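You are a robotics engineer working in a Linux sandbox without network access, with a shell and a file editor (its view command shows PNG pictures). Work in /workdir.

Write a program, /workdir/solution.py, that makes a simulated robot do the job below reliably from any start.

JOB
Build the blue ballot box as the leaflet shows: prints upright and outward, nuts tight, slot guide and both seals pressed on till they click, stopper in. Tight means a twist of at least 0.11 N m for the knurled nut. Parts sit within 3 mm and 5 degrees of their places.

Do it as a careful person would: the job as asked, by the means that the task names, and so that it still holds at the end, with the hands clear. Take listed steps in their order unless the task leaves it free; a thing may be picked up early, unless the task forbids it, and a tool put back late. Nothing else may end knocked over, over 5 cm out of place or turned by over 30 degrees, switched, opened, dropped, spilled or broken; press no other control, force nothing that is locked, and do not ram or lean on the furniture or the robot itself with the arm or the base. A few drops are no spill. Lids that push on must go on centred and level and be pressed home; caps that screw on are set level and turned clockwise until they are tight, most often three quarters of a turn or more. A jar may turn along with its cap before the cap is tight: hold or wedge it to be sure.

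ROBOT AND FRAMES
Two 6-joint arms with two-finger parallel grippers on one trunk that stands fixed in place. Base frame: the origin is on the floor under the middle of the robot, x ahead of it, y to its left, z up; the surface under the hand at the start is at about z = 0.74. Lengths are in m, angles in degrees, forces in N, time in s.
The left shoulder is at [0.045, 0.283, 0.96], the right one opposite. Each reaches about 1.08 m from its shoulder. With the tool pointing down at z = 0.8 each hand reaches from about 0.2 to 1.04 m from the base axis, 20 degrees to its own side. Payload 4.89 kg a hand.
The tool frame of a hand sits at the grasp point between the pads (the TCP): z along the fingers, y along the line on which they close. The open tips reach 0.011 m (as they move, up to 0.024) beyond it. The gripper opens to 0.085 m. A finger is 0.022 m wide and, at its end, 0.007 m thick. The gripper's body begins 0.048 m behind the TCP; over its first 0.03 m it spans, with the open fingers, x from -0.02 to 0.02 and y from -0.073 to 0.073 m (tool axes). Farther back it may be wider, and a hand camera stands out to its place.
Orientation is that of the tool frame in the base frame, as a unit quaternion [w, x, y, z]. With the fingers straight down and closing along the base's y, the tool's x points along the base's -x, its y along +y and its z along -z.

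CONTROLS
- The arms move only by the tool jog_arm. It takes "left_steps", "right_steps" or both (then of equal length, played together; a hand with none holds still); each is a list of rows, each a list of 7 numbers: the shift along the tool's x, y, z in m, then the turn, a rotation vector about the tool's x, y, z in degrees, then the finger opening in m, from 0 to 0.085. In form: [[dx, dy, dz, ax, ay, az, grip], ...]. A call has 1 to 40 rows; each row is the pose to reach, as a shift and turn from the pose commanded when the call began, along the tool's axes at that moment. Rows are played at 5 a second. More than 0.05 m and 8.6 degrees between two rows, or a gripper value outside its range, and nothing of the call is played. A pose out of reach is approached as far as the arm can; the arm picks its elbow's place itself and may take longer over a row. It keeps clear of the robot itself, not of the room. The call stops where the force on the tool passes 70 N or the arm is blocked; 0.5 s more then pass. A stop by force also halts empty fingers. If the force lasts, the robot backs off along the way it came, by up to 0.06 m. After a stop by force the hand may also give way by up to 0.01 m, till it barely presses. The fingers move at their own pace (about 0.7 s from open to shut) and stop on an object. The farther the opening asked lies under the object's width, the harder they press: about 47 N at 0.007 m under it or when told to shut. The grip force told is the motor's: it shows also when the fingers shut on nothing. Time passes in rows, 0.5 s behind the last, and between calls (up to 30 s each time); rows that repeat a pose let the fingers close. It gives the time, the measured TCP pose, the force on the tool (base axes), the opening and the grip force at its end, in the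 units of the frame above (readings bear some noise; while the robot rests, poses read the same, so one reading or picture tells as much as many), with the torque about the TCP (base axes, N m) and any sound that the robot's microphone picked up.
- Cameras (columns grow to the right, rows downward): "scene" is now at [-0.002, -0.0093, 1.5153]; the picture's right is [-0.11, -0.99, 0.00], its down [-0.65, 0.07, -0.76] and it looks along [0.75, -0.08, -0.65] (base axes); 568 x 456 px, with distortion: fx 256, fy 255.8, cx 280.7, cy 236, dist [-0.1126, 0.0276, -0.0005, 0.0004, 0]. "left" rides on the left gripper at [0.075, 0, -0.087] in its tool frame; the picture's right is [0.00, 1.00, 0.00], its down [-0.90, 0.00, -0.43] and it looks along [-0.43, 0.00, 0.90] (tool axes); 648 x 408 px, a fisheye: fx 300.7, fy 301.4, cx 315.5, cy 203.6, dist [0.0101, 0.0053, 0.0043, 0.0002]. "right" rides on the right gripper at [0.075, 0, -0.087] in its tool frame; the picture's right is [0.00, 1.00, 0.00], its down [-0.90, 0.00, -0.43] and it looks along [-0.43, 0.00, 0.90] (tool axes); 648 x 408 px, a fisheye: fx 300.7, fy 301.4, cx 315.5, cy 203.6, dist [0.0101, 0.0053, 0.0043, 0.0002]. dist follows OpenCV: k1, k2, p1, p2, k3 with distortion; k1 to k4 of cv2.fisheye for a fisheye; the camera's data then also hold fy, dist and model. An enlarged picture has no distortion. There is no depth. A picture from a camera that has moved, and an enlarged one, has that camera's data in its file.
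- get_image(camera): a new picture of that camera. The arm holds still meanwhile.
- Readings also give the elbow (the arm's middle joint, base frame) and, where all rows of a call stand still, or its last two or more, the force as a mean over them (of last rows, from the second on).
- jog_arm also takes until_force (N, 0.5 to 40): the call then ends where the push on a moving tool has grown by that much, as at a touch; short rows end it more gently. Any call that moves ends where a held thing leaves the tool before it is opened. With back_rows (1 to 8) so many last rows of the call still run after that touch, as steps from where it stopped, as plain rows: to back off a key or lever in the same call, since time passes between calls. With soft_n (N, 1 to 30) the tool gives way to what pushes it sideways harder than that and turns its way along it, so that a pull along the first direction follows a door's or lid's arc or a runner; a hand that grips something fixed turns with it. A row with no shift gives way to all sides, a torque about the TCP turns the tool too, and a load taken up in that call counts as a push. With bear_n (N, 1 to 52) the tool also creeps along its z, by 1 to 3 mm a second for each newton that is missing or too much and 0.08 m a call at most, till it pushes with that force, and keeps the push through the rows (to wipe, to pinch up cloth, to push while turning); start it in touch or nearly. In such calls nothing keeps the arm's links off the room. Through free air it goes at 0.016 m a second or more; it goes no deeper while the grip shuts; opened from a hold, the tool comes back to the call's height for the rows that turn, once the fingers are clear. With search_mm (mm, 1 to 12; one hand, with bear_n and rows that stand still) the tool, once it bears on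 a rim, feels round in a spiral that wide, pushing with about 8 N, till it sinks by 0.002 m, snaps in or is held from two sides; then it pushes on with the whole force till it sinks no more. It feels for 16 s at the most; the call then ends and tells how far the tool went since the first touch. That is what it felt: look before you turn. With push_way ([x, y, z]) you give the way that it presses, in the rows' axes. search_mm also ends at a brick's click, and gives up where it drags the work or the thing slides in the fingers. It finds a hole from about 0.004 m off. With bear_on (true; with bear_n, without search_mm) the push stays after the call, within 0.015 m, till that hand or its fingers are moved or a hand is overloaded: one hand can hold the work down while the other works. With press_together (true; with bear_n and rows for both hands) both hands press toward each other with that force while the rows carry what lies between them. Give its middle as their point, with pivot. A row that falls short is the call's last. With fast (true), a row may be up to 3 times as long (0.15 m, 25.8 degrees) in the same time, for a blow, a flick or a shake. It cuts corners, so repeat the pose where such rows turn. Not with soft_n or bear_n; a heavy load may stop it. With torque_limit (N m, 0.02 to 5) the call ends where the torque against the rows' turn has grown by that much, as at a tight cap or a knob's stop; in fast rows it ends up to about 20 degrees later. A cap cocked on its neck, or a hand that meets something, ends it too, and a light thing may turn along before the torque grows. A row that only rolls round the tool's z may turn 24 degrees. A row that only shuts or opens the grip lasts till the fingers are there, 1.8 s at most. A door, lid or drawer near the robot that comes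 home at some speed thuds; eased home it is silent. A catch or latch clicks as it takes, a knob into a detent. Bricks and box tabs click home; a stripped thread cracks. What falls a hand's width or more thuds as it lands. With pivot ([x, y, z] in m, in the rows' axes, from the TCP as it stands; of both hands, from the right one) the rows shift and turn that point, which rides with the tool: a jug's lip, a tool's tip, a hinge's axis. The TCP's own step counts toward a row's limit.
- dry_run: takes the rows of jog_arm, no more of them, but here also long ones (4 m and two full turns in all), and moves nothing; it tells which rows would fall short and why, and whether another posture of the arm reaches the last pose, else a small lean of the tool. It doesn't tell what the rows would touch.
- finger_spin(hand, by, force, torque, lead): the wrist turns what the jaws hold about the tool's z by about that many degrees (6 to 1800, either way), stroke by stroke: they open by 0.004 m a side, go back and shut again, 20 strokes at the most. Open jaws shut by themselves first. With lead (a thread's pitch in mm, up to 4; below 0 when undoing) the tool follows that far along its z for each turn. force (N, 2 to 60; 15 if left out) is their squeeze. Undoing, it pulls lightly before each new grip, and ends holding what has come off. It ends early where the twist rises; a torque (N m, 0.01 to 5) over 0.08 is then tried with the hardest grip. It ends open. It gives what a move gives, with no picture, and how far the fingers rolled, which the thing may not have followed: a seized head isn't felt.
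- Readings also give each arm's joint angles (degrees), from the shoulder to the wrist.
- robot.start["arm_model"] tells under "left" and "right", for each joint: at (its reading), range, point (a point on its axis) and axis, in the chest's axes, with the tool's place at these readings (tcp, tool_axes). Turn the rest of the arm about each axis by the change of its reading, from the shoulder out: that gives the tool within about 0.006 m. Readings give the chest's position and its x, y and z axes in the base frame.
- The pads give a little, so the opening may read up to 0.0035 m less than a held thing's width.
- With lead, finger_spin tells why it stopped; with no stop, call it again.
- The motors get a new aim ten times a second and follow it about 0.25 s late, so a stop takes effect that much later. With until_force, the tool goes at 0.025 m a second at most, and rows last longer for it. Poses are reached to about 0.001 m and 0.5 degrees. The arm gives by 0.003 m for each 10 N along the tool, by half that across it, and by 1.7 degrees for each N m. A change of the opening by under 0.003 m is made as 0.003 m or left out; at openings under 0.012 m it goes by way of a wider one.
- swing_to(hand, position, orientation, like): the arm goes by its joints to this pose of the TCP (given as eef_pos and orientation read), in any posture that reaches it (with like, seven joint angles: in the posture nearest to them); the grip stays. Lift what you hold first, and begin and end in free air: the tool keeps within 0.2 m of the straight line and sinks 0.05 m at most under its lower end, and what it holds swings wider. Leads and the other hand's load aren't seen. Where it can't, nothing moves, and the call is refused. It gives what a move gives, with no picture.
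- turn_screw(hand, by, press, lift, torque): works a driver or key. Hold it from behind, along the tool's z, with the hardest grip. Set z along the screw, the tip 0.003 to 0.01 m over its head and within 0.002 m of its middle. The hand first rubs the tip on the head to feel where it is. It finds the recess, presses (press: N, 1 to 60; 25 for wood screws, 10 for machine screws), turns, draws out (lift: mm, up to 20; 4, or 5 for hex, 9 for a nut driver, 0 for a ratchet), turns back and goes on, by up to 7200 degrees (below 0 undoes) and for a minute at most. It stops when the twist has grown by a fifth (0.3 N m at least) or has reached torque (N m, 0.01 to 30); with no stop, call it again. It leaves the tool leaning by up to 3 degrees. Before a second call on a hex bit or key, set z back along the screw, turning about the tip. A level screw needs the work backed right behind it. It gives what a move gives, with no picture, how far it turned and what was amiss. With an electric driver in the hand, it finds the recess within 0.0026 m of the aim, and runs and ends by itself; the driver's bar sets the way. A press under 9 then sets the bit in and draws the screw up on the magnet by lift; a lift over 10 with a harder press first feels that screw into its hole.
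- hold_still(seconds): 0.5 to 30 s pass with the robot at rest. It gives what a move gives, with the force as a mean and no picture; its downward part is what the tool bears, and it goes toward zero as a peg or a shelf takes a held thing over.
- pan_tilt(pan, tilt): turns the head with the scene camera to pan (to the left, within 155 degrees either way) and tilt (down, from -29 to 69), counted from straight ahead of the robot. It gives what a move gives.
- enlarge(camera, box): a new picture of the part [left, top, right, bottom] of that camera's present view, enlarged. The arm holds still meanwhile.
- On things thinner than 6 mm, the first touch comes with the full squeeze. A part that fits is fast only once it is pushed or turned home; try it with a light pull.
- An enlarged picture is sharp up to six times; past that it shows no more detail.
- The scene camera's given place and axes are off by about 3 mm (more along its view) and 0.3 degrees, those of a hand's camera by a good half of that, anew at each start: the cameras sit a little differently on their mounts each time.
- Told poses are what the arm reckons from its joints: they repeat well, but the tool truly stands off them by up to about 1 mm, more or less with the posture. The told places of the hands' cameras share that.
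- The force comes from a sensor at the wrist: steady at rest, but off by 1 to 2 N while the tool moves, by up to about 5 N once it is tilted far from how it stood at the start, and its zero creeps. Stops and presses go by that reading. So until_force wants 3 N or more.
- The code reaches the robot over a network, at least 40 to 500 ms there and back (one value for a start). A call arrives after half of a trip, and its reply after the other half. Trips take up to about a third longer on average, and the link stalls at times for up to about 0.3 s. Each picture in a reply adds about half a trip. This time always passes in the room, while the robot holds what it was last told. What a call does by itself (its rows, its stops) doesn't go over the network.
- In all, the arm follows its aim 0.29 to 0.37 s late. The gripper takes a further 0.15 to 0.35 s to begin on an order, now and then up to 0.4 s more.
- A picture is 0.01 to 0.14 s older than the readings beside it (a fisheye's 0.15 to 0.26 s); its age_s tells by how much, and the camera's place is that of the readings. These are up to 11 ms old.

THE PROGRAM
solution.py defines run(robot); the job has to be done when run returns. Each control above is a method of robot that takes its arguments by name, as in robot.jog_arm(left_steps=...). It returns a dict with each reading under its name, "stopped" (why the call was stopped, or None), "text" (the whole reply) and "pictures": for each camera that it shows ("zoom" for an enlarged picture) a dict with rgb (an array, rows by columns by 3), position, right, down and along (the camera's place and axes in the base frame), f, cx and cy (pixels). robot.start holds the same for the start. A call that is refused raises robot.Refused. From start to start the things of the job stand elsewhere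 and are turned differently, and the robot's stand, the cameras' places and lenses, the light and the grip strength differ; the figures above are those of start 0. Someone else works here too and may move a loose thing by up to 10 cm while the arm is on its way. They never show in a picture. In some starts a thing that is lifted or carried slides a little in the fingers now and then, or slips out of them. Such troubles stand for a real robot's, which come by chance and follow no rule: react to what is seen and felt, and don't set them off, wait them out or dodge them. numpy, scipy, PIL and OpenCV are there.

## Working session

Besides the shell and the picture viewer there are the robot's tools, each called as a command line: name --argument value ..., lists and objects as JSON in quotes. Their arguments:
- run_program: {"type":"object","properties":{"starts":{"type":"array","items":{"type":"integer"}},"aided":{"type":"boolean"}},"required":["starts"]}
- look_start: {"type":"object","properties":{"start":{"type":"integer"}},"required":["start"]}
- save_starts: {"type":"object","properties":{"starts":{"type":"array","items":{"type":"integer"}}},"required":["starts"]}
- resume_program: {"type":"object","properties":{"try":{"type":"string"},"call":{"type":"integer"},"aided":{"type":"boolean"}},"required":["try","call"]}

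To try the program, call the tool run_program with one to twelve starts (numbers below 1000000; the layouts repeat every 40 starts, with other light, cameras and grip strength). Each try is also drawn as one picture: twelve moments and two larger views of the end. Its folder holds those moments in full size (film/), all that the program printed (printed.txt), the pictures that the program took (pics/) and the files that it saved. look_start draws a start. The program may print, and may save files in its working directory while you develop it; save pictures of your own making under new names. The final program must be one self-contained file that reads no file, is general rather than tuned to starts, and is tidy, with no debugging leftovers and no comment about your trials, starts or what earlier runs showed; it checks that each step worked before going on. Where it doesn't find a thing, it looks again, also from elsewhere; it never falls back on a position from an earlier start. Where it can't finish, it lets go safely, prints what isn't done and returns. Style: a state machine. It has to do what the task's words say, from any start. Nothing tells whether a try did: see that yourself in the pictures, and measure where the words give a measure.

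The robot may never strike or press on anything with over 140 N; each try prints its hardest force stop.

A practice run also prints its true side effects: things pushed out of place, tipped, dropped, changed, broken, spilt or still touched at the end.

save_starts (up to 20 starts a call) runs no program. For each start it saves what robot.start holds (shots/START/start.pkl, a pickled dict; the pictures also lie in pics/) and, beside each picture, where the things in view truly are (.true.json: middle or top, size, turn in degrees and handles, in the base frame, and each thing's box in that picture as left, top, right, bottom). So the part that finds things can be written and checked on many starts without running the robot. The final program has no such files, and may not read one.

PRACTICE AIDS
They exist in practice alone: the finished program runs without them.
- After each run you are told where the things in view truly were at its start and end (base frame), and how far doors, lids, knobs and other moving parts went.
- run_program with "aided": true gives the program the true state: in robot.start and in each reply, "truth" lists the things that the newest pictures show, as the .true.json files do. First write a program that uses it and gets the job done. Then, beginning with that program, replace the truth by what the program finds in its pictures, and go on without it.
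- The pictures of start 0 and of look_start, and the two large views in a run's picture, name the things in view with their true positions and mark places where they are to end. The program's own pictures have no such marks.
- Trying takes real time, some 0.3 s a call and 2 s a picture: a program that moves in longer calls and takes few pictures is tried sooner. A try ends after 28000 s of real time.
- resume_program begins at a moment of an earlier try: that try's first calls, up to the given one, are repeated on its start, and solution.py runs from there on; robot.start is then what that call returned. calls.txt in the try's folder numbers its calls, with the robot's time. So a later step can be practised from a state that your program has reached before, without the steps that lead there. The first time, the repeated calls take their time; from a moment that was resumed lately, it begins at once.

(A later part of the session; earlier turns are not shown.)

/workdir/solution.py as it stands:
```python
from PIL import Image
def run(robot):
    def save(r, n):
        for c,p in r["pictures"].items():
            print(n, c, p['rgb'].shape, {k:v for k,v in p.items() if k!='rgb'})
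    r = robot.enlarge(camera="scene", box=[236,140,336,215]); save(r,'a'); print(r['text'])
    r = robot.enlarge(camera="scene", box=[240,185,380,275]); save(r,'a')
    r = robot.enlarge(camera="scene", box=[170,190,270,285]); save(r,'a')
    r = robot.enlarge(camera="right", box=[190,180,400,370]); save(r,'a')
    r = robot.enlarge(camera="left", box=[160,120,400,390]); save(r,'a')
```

View /workdir/tmp/m0.png

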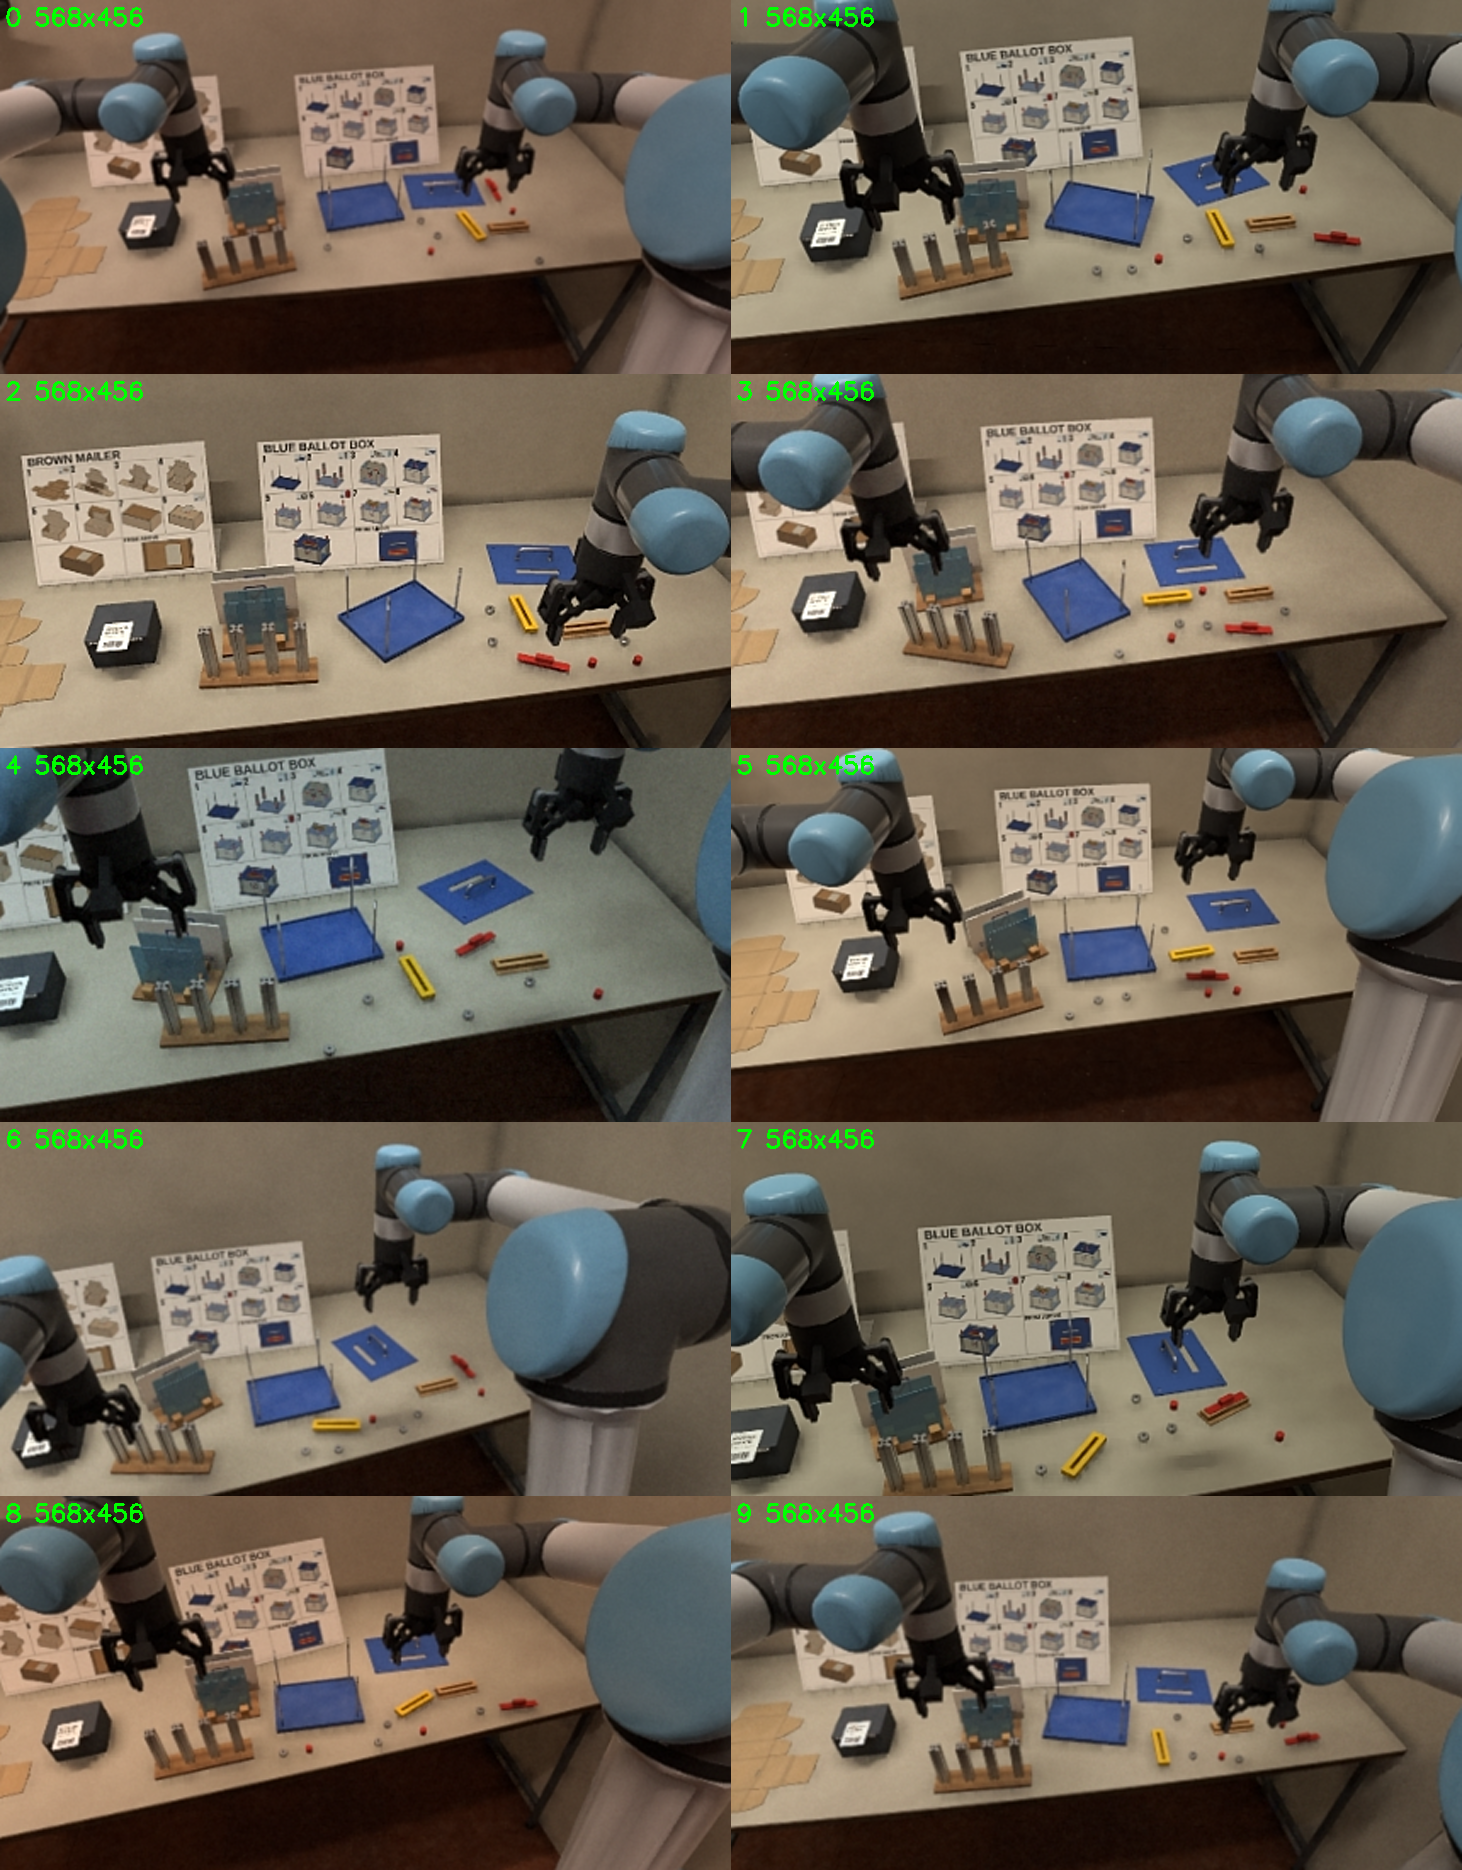

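View /workdir/tmp/m1.png

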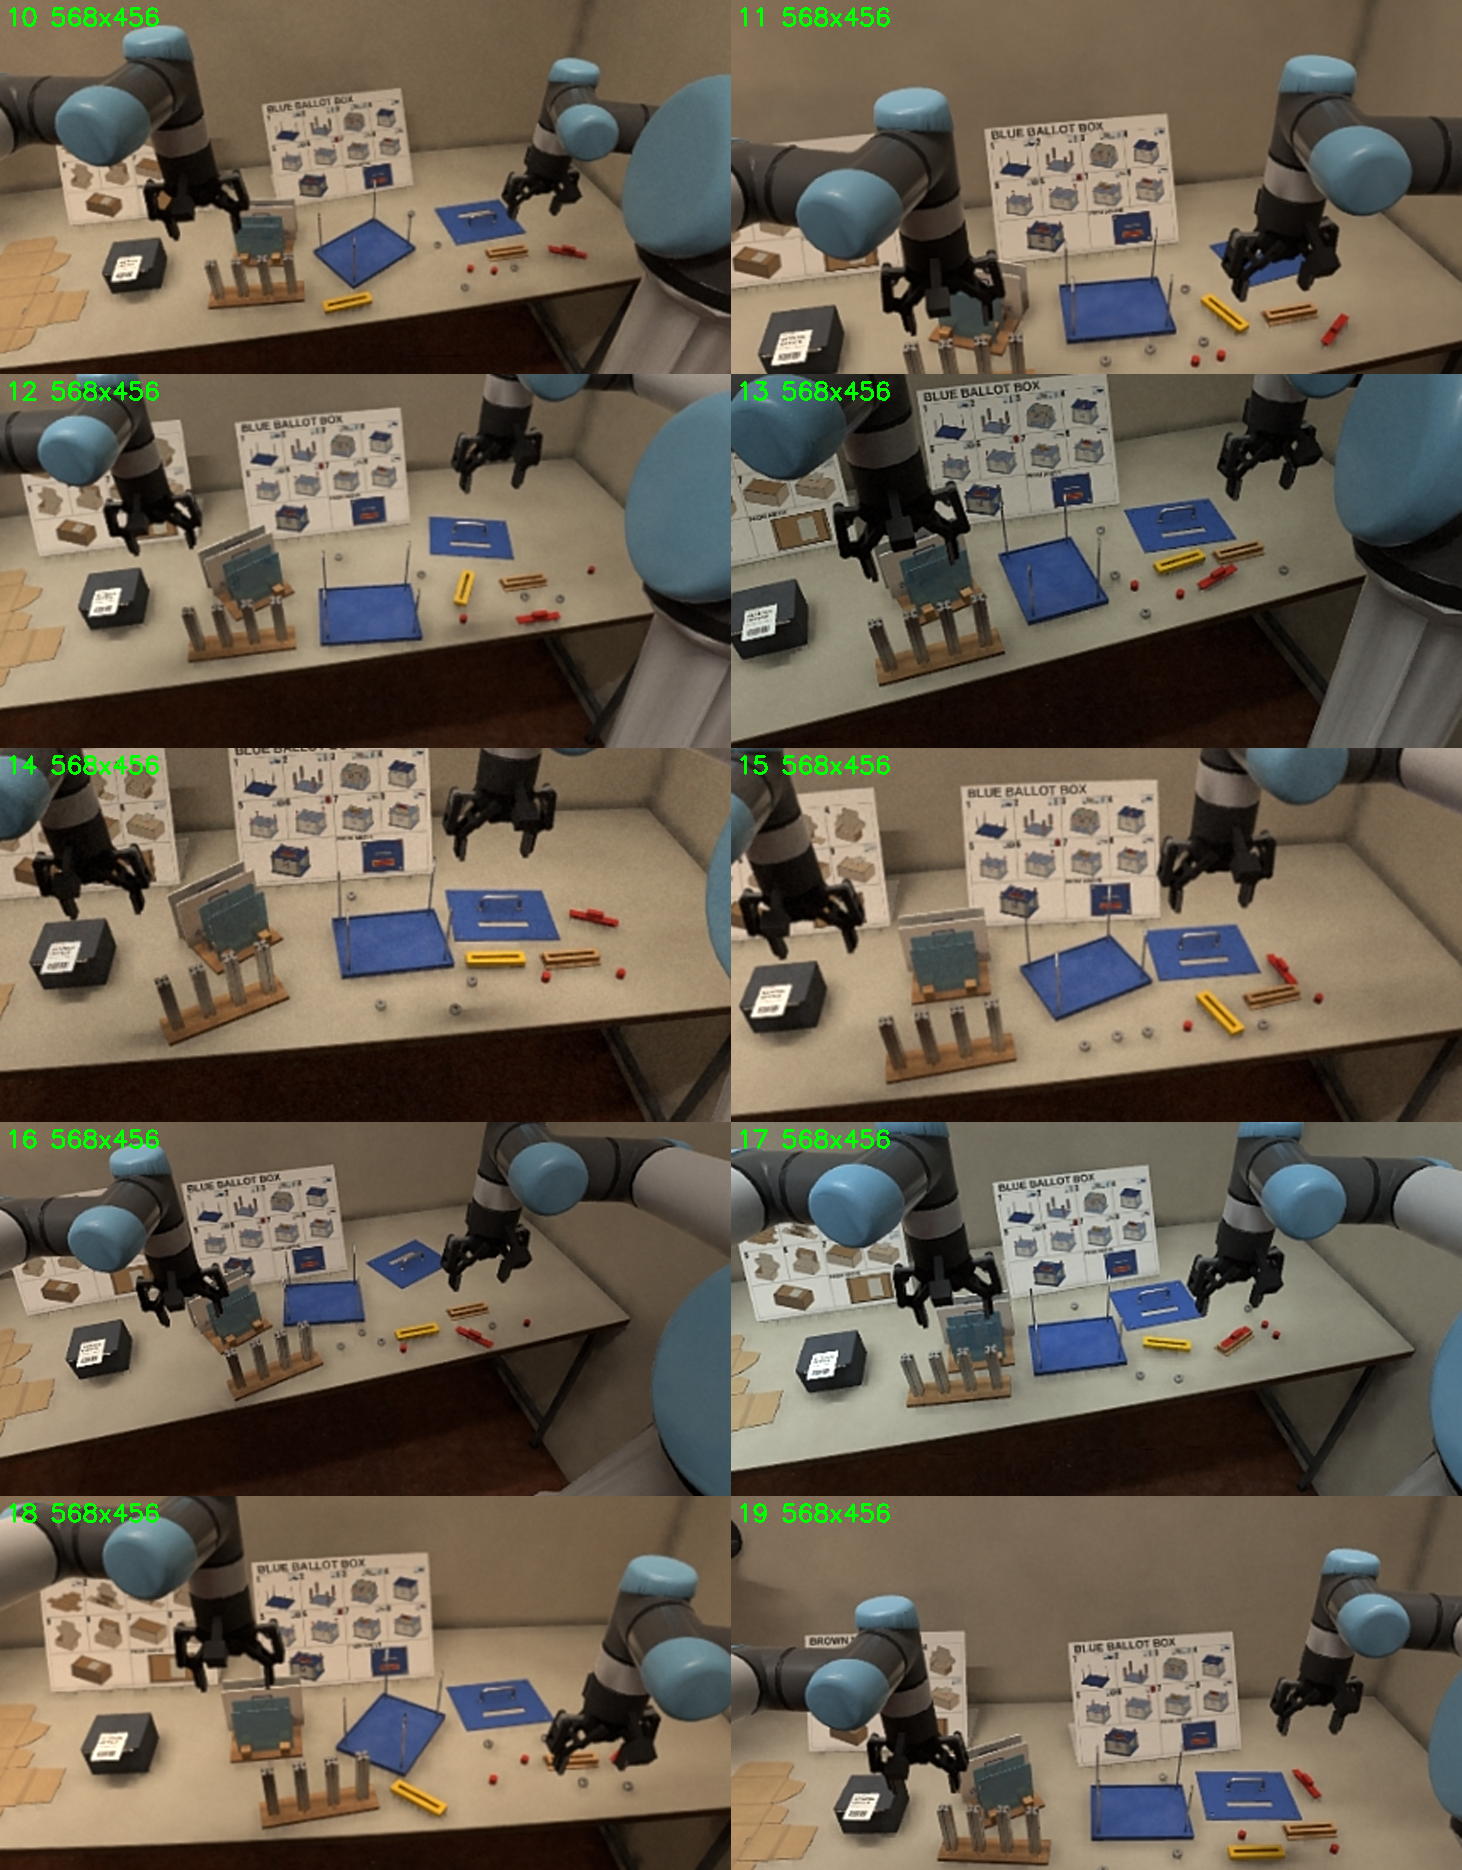

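View /workdir/tmp/m2.png

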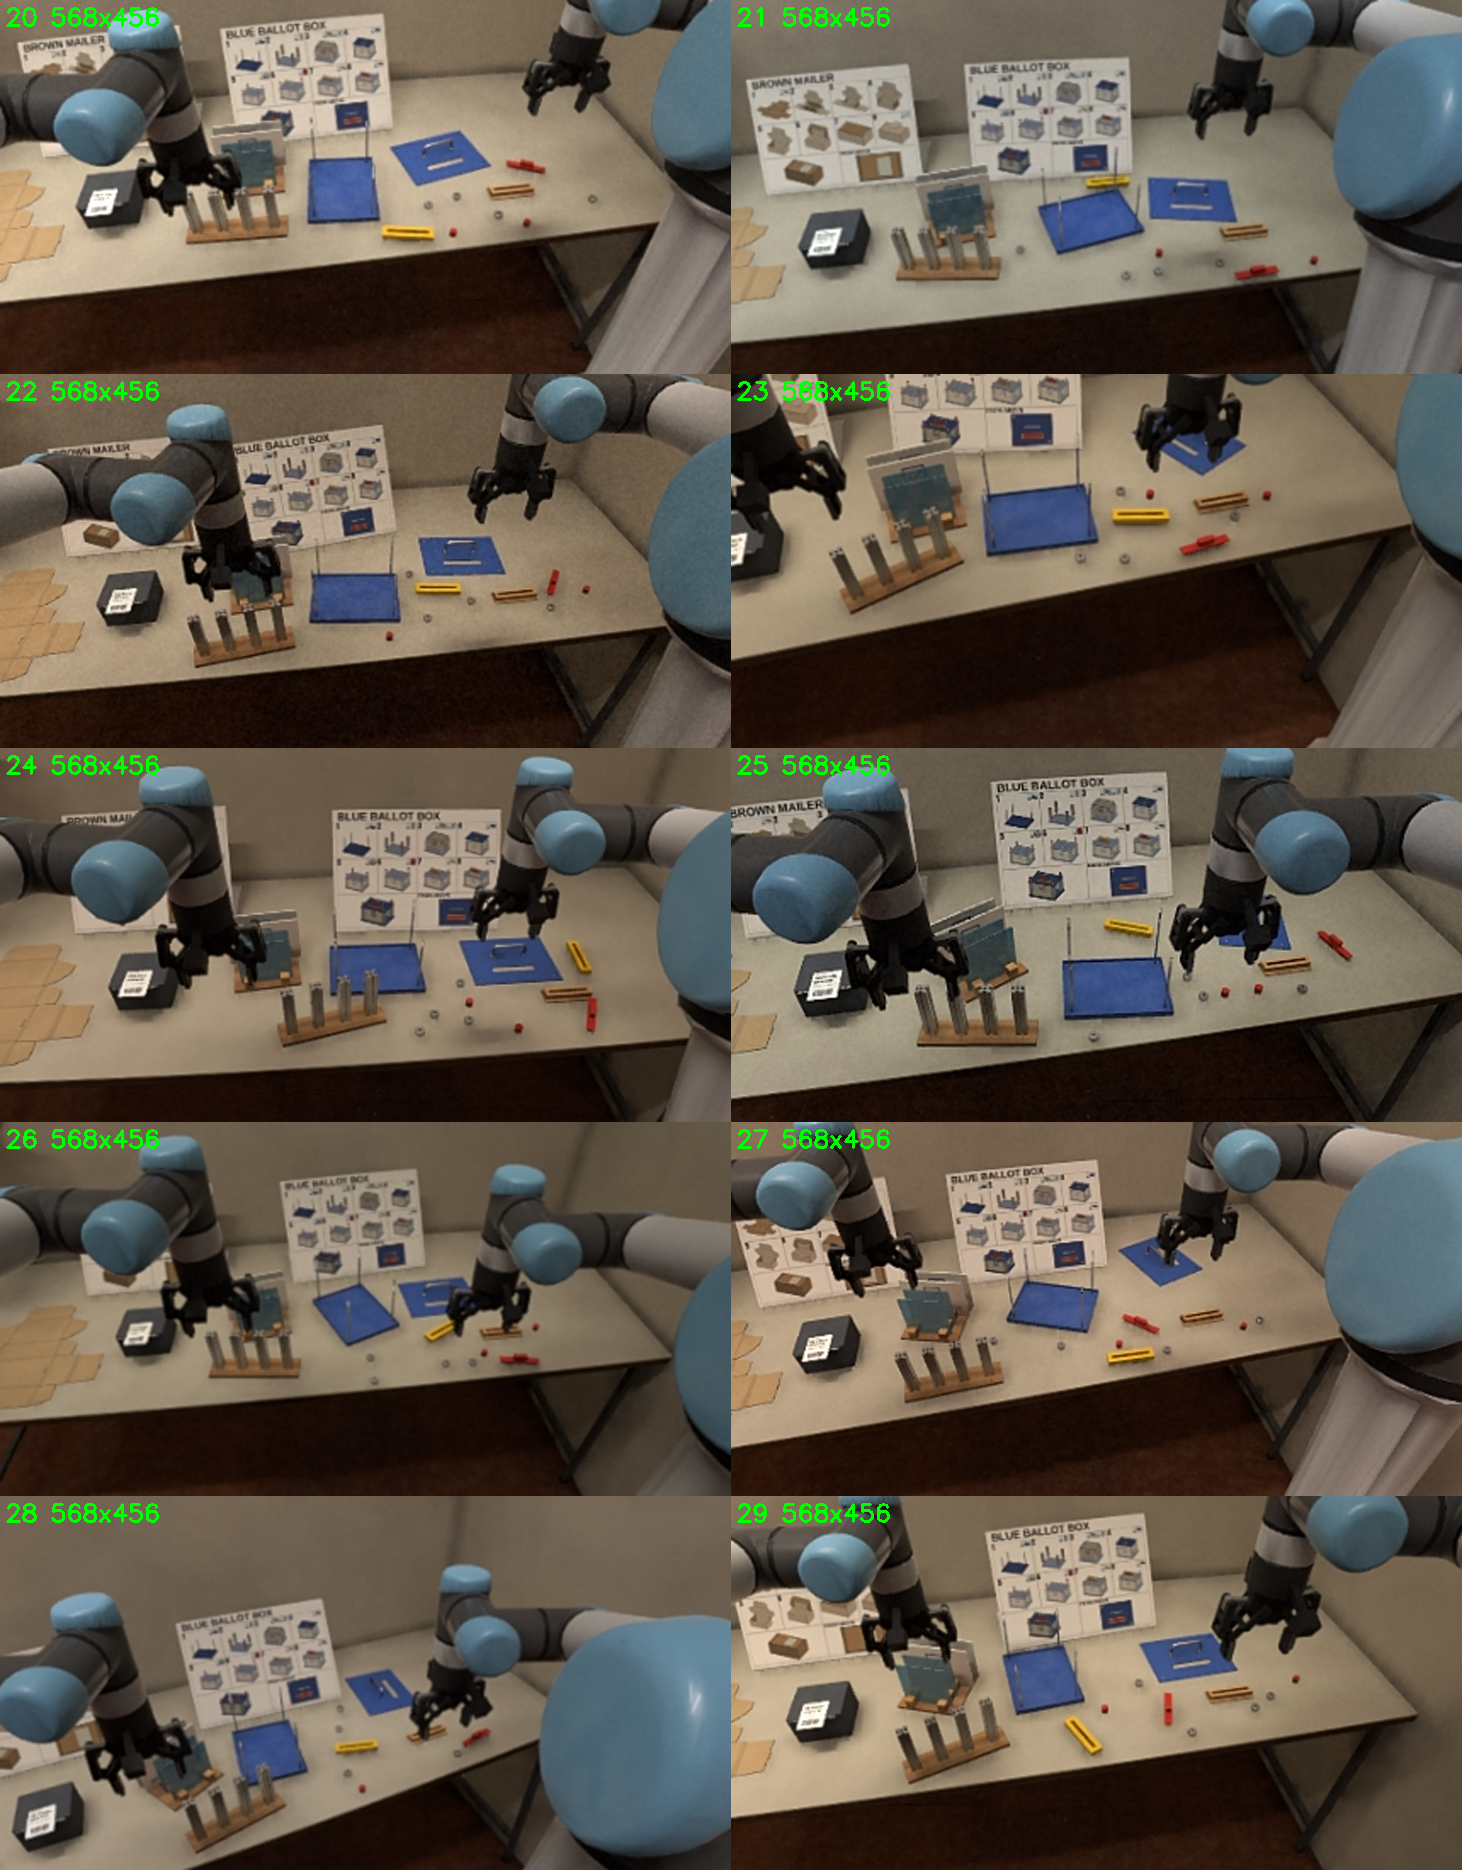

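View /workdir/tmp/m3.png

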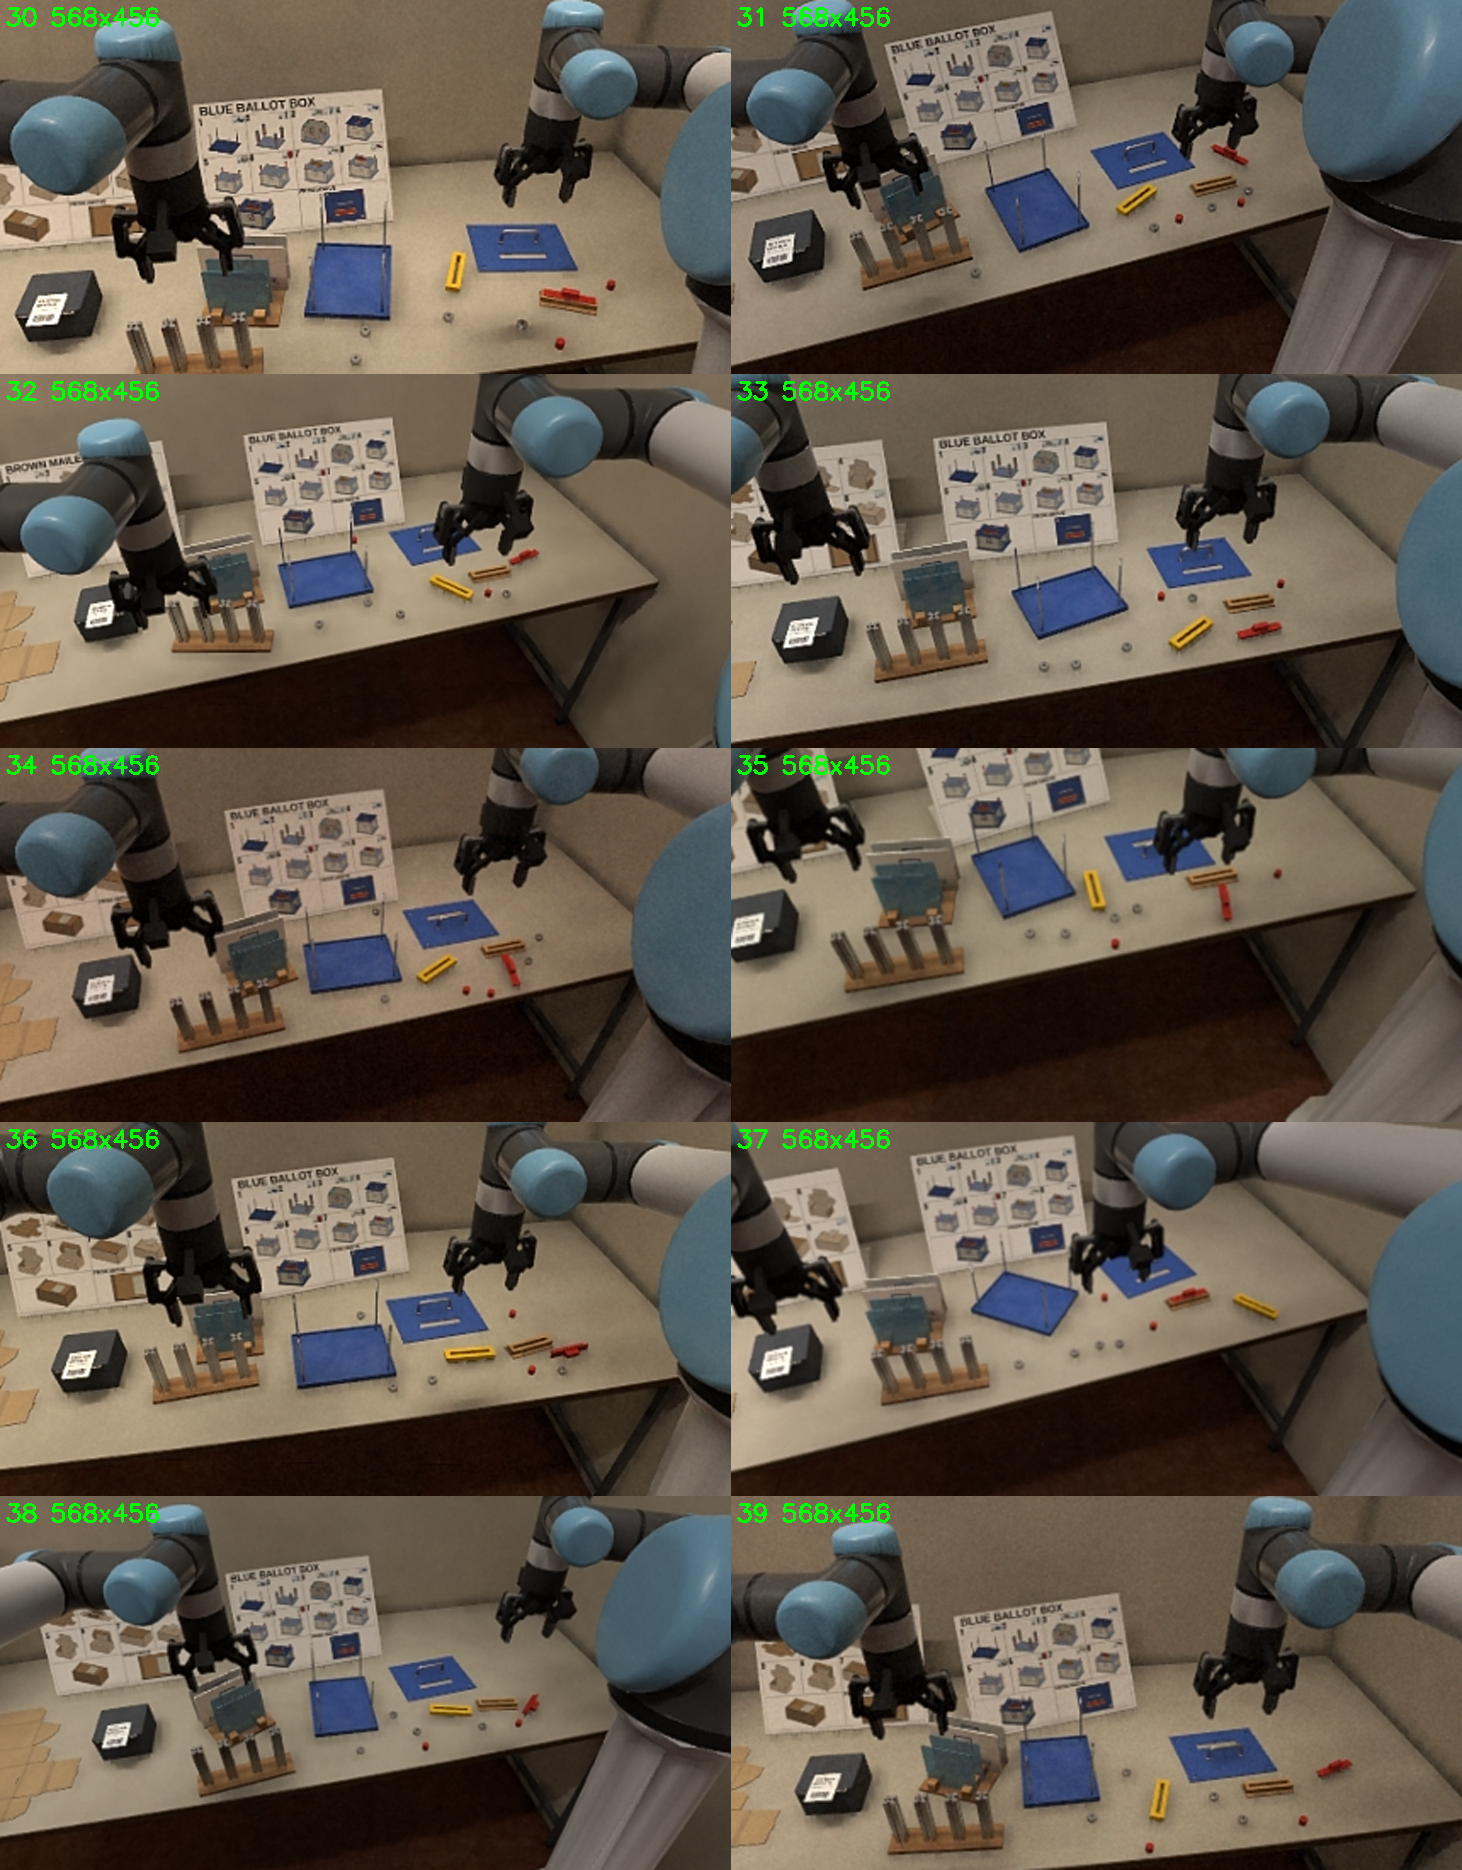

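```bash
cd /workdir; python3 - <<'EOF'
import json,glob,pickle,numpy as np
for s in range(40):
    th={}
    for c in ['scene','left','right']:
        for t in json.load(open(f'/workdir/shots/{s}/pics/000_{c}.true.json'))['things']:
            k=(t['name'],tuple(t['centre']))
            if k not in th: th[k]=t
    T=list(th.values())
    g=lambda n:[(t['centre'],int(t['yaw']),t['tilt']) for t in T if t['name']==n]
    print(s,'stop',g('slot stopper'),'guide',g('slot guide'),'seal',[x[0][:2] for x in g('red seal')], 'nut',[x[0][:2] for x in g('knurled nut')], set(t['tilt'] for t in T))
EOF
```

```text
0 stop [([0.946, -0.51, 0.754], 1, 0)] guide [([0.798, -0.396, 0.749], -167, 0)] seal [[0.724, -0.271], [0.847, -0.533]] nut [[0.768, -0.02], [0.838, -0.272]] {0}
1 stop [([0.71, -0.667, 0.754], 71, 0)] guide [([0.782, -0.423, 0.749], 180, 0)] seal [[0.717, -0.271], [0.886, -0.674]] nut [[0.705, -0.142], [0.714, -0.488]] {0}
2 stop [([0.704, -0.468, 0.754], -118, 0)] guide [([0.847, -0.481, 0.749], 178, 0)] seal [[0.682, -0.659], [0.691, -0.566]] nut [[0.874, -0.418], [0.737, -0.66]] {0}
3 stop [([0.63, -0.451, 0.754], -103, 0)] guide [([0.747, -0.305, 0.749], -91, 0)] seal [[0.635, -0.284], [0.762, -0.394]] nut [[0.656, -0.369], [0.61, -0.169]] {0}
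4 stop [([0.806, -0.429, 0.754], -66, 0)] guide [([0.735, -0.285, 0.749], 8, 0)] seal [[0.832, -0.278], [0.627, -0.606]] nut [[0.682, -0.492], [0.628, -0.35]] {0}
5 stop [([0.682, -0.398, 0.754], 79, 0)] guide [([0.762, -0.386, 0.749], 94, 0)] seal [[0.63, -0.451], [0.634, -0.384]] nut [[0.862, -0.347], [0.62, -0.068]] {0}
6 stop [([0.785, -0.598, 0.754], -174, 0)] guide [([0.684, -0.21, 0.749], 72, 0)] seal [[0.678, -0.594], [0.68, -0.298]] nut [[0.635, -0.124], [0.627, -0.354]] {0}
7 stop [([0.781, -0.455, 0.761], -70, 0)] guide [([0.708, -0.156, 0.749], -43, 0)] seal [[0.682, -0.526], [0.807, -0.357]] nut [[0.691, -0.075], [0.734, -0.274]] {0}
8 stop [([0.635, -0.621, 0.754], -98, 0)] guide [([0.711, -0.369, 0.749], -67, 0)] seal [[0.644, -0.088], [0.623, -0.357]] nut [[0.62, -0.245], [0.646, -0.52]] {0}
9 stop [([0.662, -0.656, 0.754], 94, 0)] guide [([0.688, -0.289, 0.749], -6, 0)] seal [[0.721, -0.632], [0.64, -0.43]] nut [[0.653, -0.361], [0.837, -0.54]] {0}
10 stop [([0.704, -0.705, 0.754], 62, 0)] guide [([0.642, -0.111, 0.749], -84, 0)] seal [[0.68, -0.485], [0.698, -0.429]] nut [[0.796, -0.376], [0.642, -0.393]] {0}
11 stop [([0.672, -0.658, 0.754], -55, 0)] guide [([0.763, -0.463, 0.749], 20, 0)] seal [[0.661, -0.363], [0.663, -0.414]] nut [[0.703, -0.396], [0.697, -0.205]] {0}
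12 stop [([0.619, -0.527, 0.754], 87, 0)] guide [([0.737, -0.397, 0.749], 150, 0)] seal [[0.744, -0.731], [0.65, -0.365]] nut [[0.688, -0.527], [0.804, -0.315]] {0}
13 stop [([0.728, -0.562, 0.754], 107, 0)] guide [([0.794, -0.51, 0.749], -85, 0)] seal [[0.71, -0.471], [0.762, -0.396]] nut [[0.703, -0.704], [0.954, -0.397]] {0}
14 stop [([0.842, -0.587, 0.754], -117, 0)] guide [([0.746, -0.349, 0.749], -95, 0)] seal [[0.685, -0.576], [0.693, -0.432]] nut [[0.97, -0.102], [0.698, -0.293]] {0}
15 stop [([0.788, -0.526, 0.757], -175, 5)] guide [([0.69, -0.364, 0.749], 20, 0)] seal [[0.702, -0.569], [0.671, -0.298]] nut [[0.666, -0.168], [0.652, -0.108]] {0, 5}
16 stop [([0.638, -0.514, 0.754], -144, 0)] guide [([0.693, -0.382, 0.749], -91, 0)] seal [[0.652, -0.331], [0.649, -0.676]] nut [[0.732, -0.249], [0.702, -0.186]] {0}
17 stop [([0.718, -0.543, 0.761], -63, 0)] guide [([0.737, -0.376, 0.749], 69, 0)] seal [[0.712, -0.653], [0.755, -0.644]] nut [[0.631, -0.366], [0.929, -0.194]] {0}
18 stop [([0.755, -0.62, 0.754], -50, 0)] guide [([0.657, -0.162, 0.749], -131, 0)] seal [[0.697, -0.318], [0.747, -0.399]] nut [[0.674, -0.497], [0.657, -0.585]] {0}
19 stop [([0.883, -0.546, 0.754], -169, 0)] guide [([0.679, -0.36, 0.749], -92, 0)] seal [[0.732, -0.347], [0.682, -0.527]] nut [[0.689, -0.204], [0.653, -0.054]] {0}
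20 stop [([0.812, -0.566, 0.754], -117, 0)] guide [([0.638, -0.219, 0.749], 78, 0)] seal [[0.632, -0.492], [0.629, -0.318]] nut [[0.719, -0.287], [0.737, -0.36]] {0}
21 stop [([0.608, -0.472, 0.754], 93, 0)] guide [([0.962, -0.213, 0.749], 90, 0)] seal [[0.7, -0.28], [0.623, -0.617]] nut [[0.65, -0.404], [0.757, 0.023]] {0}
22 stop [([0.768, -0.614, 0.754], 145, 0)] guide [([0.78, -0.31, 0.749], -99, 0)] seal [[0.648, -0.165], [0.731, -0.689]] nut [[0.732, -0.381], [0.684, -0.569]] {0}
23 stop [([0.63, -0.415, 0.754], 97, 0)] guide [([0.731, -0.32, 0.749], -103, 0)] seal [[0.731, -0.597], [0.793, -0.362]] nut [[0.635, -0.259], [0.816, -0.305]] {0}
24 stop [([0.669, -0.574, 0.754], -27, 0)] guide [([0.852, -0.624, 0.749], -5, 0)] seal [[0.647, -0.402], [0.729, -0.318]] nut [[0.702, -0.236], [0.656, -0.197]] {0}
25 stop [([0.829, -0.738, 0.754], 12, 0)] guide [([0.97, -0.295, 0.749], 62, 0)] seal [[0.731, -0.436], [0.728, -0.507]] nut [[0.79, -0.376], [0.71, -0.597]] {0}
26 stop [([0.677, -0.502, 0.754], 79, 0)] guide [([0.807, -0.339, 0.749], -61, 0)] seal [[0.716, -0.424], [0.793, -0.599]] nut [[0.659, -0.133], [0.692, -0.316]] {0}
27 stop [([0.745, -0.331, 0.754], -137, 0)] guide [([0.642, -0.273, 0.749], 87, 0)] seal [[0.678, -0.588], [0.691, -0.26]] nut [[0.772, 0.037], [0.718, -0.122]] {0}
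28 stop [([0.662, -0.706, 0.754], -79, 0)] guide [([0.766, -0.397, 0.749], 74, 0)] seal [[0.805, -0.733], [0.632, -0.349]] nut [[0.693, -0.339], [0.858, -0.387]] {0}
29 stop [([0.713, -0.335, 0.754], 163, 0)] guide [([0.667, -0.129, 0.749], 23, 0)] seal [[0.741, -0.194], [0.755, -0.682]] nut [[0.635, -0.366], [0.812, -0.293]] {0}
30 stop [([0.726, -0.533, 0.761], -114, 0)] guide [([0.839, -0.338, 0.749], -23, 0)] seal [[0.625, -0.471], [0.754, -0.64]] nut [[0.646, -0.104], [0.708, -0.13]] {0}
31 stop [([0.823, -0.689, 0.754], -152, 0)] guide [([0.742, -0.402, 0.749], -63, 0)] seal [[0.661, -0.467], [0.662, -0.624]] nut [[0.654, -0.023], [0.654, -0.405]] {0}
32 stop [([0.821, -0.717, 0.754], 104, 0)] guide [([0.76, -0.474, 0.749], -143, 0)] seal [[1.022, -0.298], [0.72, -0.556]] nut [[0.729, -0.135], [0.704, -0.599]] {0}
33 stop [([0.697, -0.527, 0.754], 94, 0)] guide [([0.72, -0.384, 0.749], -60, 0)] seal [[0.85, -0.362], [0.831, -0.648]] nut [[0.699, -0.076], [0.691, -0.137]] {0}
34 stop [([0.659, -0.574, 0.754], 168, 0)] guide [([0.706, -0.406, 0.749], 116, 0)] seal [[0.605, -0.495], [0.628, -0.446]] nut [[0.96, -0.334], [0.652, -0.261]] {0}
35 stop [([0.658, -0.489, 0.754], -18, 0)] guide [([0.761, -0.239, 0.749], -5, 0)] seal [[0.611, -0.239], [0.712, -0.642]] nut [[0.69, -0.309], [0.662, -0.153]] {0}
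36 stop [([0.702, -0.618, 0.749], 97, 90)] guide [([0.731, -0.386, 0.749], -94, 0)] seal [[0.852, -0.541], [0.664, -0.506]] nut [[0.65, -0.573], [0.909, -0.174]] {0, 90}
37 stop [([0.755, -0.532, 0.761], -86, 0)] guide [([0.673, -0.673, 0.749], -147, 0)] seal [[0.823, -0.34], [0.693, -0.413]] nut [[0.674, -0.095], [0.665, -0.319]] {0}
38 stop [([0.717, -0.674, 0.749], -49, 90)] guide [([0.744, -0.442, 0.749], -107, 0)] seal [[0.662, -0.602], [0.64, -0.336]] nut [[0.693, -0.333], [0.663, -0.179]] {0, 90}
39 stop [([0.771, -0.675, 0.754], -74, 0)] guide [([0.726, -0.251, 0.749], 160, 0)] seal [[0.633, -0.531], [0.608, -0.203]] nut [[0.821, -0.197], [0.723, -0.369]] {0}
```

```bash
cd /workdir; mkdir -p dev; cat > dev/lib0.py <<'EOF'
import numpy as np, pickle
from scipy.spatial.transform import Rotation as Rot
def rz(a): return Rot.from_euler('z',a,degrees=True).as_matrix()
def ry(a): return Rot.from_euler('y',a,degrees=True).as_matrix()
def rx(a): return Rot.from_euler('x',a,degrees=True).as_matrix()
DOWN=np.diag([-1.,1,-1])
def ori(yaw=0,tilt=0,roll=0):
    "tilt>0: fingers point outward (+x at yaw 0), camera beneath"
    return rz(yaw)@ry(-tilt)@rx(roll)@DOWN
CAM=np.array([0.075,0,-0.087]); CAMZ=np.array([-0.43,0,0.9028])
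class Bot:
    def __init__(s,robot):
        s.r=robot; s.last=robot.start; s.grip={}; s.n=0; s.log=[]
        s.state=dict(robot.start)
        for h in('left','right'): s.grip[h]=min(0.085,s.state[h+'_finger_gap'])
    def take(s,r):
        s.state.update({k:v for k,v in r.items()}); s.last=r; return r
    def pose(s,h):
        q=s.state[h+'_orientation']
        return np.array(s.state[h+'_eef_pos']),Rot.from_quat([q[1],q[2],q[3],q[0]]).as_matrix()
    def rows(s,h,p,R,grip=None,step=0.04,astep=8.0):
        p0,R0=s.pose(h)
        if R is None: R=R0
        d=R0.T@(np.array(p)-p0); w=Rot.from_matrix(R0.T@R).as_rotvec(degrees=True)
        n=int(max(1,np.ceil(np.linalg.norm(d)/step),np.ceil(np.linalg.norm(w)/astep)))
        if grip is not None: s.grip[h]=grip
        return [[*map(float,d*k/n),*map(float,w*k/n),s.grip[h]] for k in range(1,n+1)]
    def go(s,h,p,R=None,grip=None,step=0.04,verbose=False,**kw):
        rows=s.rows(h,p,R,grip,step)
        r=s.take(s.r.jog_arm(**{h+'_steps':rows[:40]},**kw))
        pp,RR=s.pose(h)
        print('go',h,np.round(p,4),'err',np.round((pp-p)*1000,1),'stop',r['stopped'],'F',r.get(h+'_contact_force'),'gap',r.get(h+'_finger_gap'))
        if verbose: print(r['text'])
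        return r
    def camgo(s,h,target,R,dist,**kw):
        "camera axis on target"
        p=np.array(target)-R@(CAM+CAMZ*dist)
        return s.go(h,p,R,**kw)
    def pic(s,h,name=None):
        r=s.r.get_image(camera=h); p=r['pictures'][h]; s.keep(h,p,name); return p
    def zoom(s,h,box,name=None):
        r=s.r.enlarge(camera=h,box=[int(b) for b in box]); p=r['pictures']['zoom']; s.keep(h,p,name); return p
    def keep(s,h,p,name):
        p=dict(p); p['hand']=h; p['name']=name
        if h!='scene': p['tcp']=s.pose(h)
        s.log.append(p)
    def dump(s): pickle.dump(s.log,open('log.pkl','wb'))
def project(p,X):
    import cv2
    X=np.atleast_2d(X)-p['position']; c=np.stack([X@p['right'],X@p['down'],X@p['along']],1)
    if p.get('model')=='fisheye':
        r=np.hypot(c[:,0],c[:,1]); th=np.arctan2(r,c[:,2]); k=p['dist']
        td=th*(1+k[0]*th**2+k[1]*th**4+k[2]*th**6+k[3]*th**8)
        return np.stack([p['cx']+p['f']*td*c[:,0]/r,p['cy']+p['fy']*td*c[:,1]/r],1)
    x,y=c[:,0]/c[:,2],c[:,1]/c[:,2]
    if 'dist' in p:
        k=p['dist']; r2=x*x+y*y; g=1+k[0]*r2+k[1]*r2*r2+k[4]*r2**3
        x,y=x*g+2*k[2]*x*y+k[3]*(r2+2*x*x),y*g+k[2]*(r2+2*y*y)+2*k[3]*x*y
    return np.stack([p['cx']+p['f']*x,p['cy']+p.get('fy',p['f'])*y],1)
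EOF
cat > dev/e1.py <<'EOF'
def run(robot):
    b=Bot(robot)
    def look(h,target,R,dist,half,name):
        b.camgo(h,target,R,dist)
        b.zoom(h,[315-half,204-half,315+half,204+half],name)
    r=b.go('right',[0.66,-0.34,1.0],ori(0),verbose=True); print(r.keys(), r['pictures'].keys())
    r=robot.dry_run(right_steps=b.rows('right',[1.0,-0.1,0.9],ori(0),step=1)); print(r['text'], r.keys())
    # small parts
    look('right',[0.798,-0.396,0.75],ori(0,0),0.2,110,'guide')
    look('right',[0.798,-0.396,0.75],ori(80,30),0.2,110,'guide')
    look('right',[0.838,-0.272,0.75],ori(0,0),0.18,54,'nut')
    look('right',[0.724,-0.271,0.75],ori(0,20),0.2,54,'seal')
    b.go('right',[0.8,-0.45,0.92],ori(0))
    look('right',[0.946,-0.51,0.755],ori(-70,25),0.22,90,'stopper')
    look('right',[0.946,-0.51,0.755],ori(0,25),0.2,70,'stopper')
    look('right',[0.972,-0.366,0.755],ori(0,10),0.28,130,'top')
    b.go('right',[0.8,-0.35,1.0],ori(0))
    look('right',[0.918,-0.116,0.78],ori(20,10),0.33,150,'base')
    b.go('right',[0.72,-0.25,1.0],ori(0,20))
    look('right',[0.864,-0.213,0.885],ori(10,35),0.17,54,'rod')
    b.go('right',[0.72,-0.25,1.05],ori(0,20))
    b.go('right',[0.88,-0.15,1.05],ori(0,45))
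    b.pic('right','leaflet')
    b.zoom('right',[200,80,430,310],'leaflet')
    b.go('right',[0.65,-0.35,1.0],ori(0,0))
    look('left',[0.709,0.199,0.86],ori(0,-20),0.17,54,'post')
    b.go('left',[0.7,0.2,1.0],ori(0,0))
    look('left',[0.92,0.165,0.8],ori(-10,10),0.28,130,'rack')
    b.go('left',[0.8,0.3,1.0],ori(-70,10))
    look('left',[0.92,0.165,0.78],ori(-83,20),0.3,110,'rack')
    b.dump()
EOF
cat dev/lib0.py dev/e1.py > solution.py
```

```text
(no output)
```

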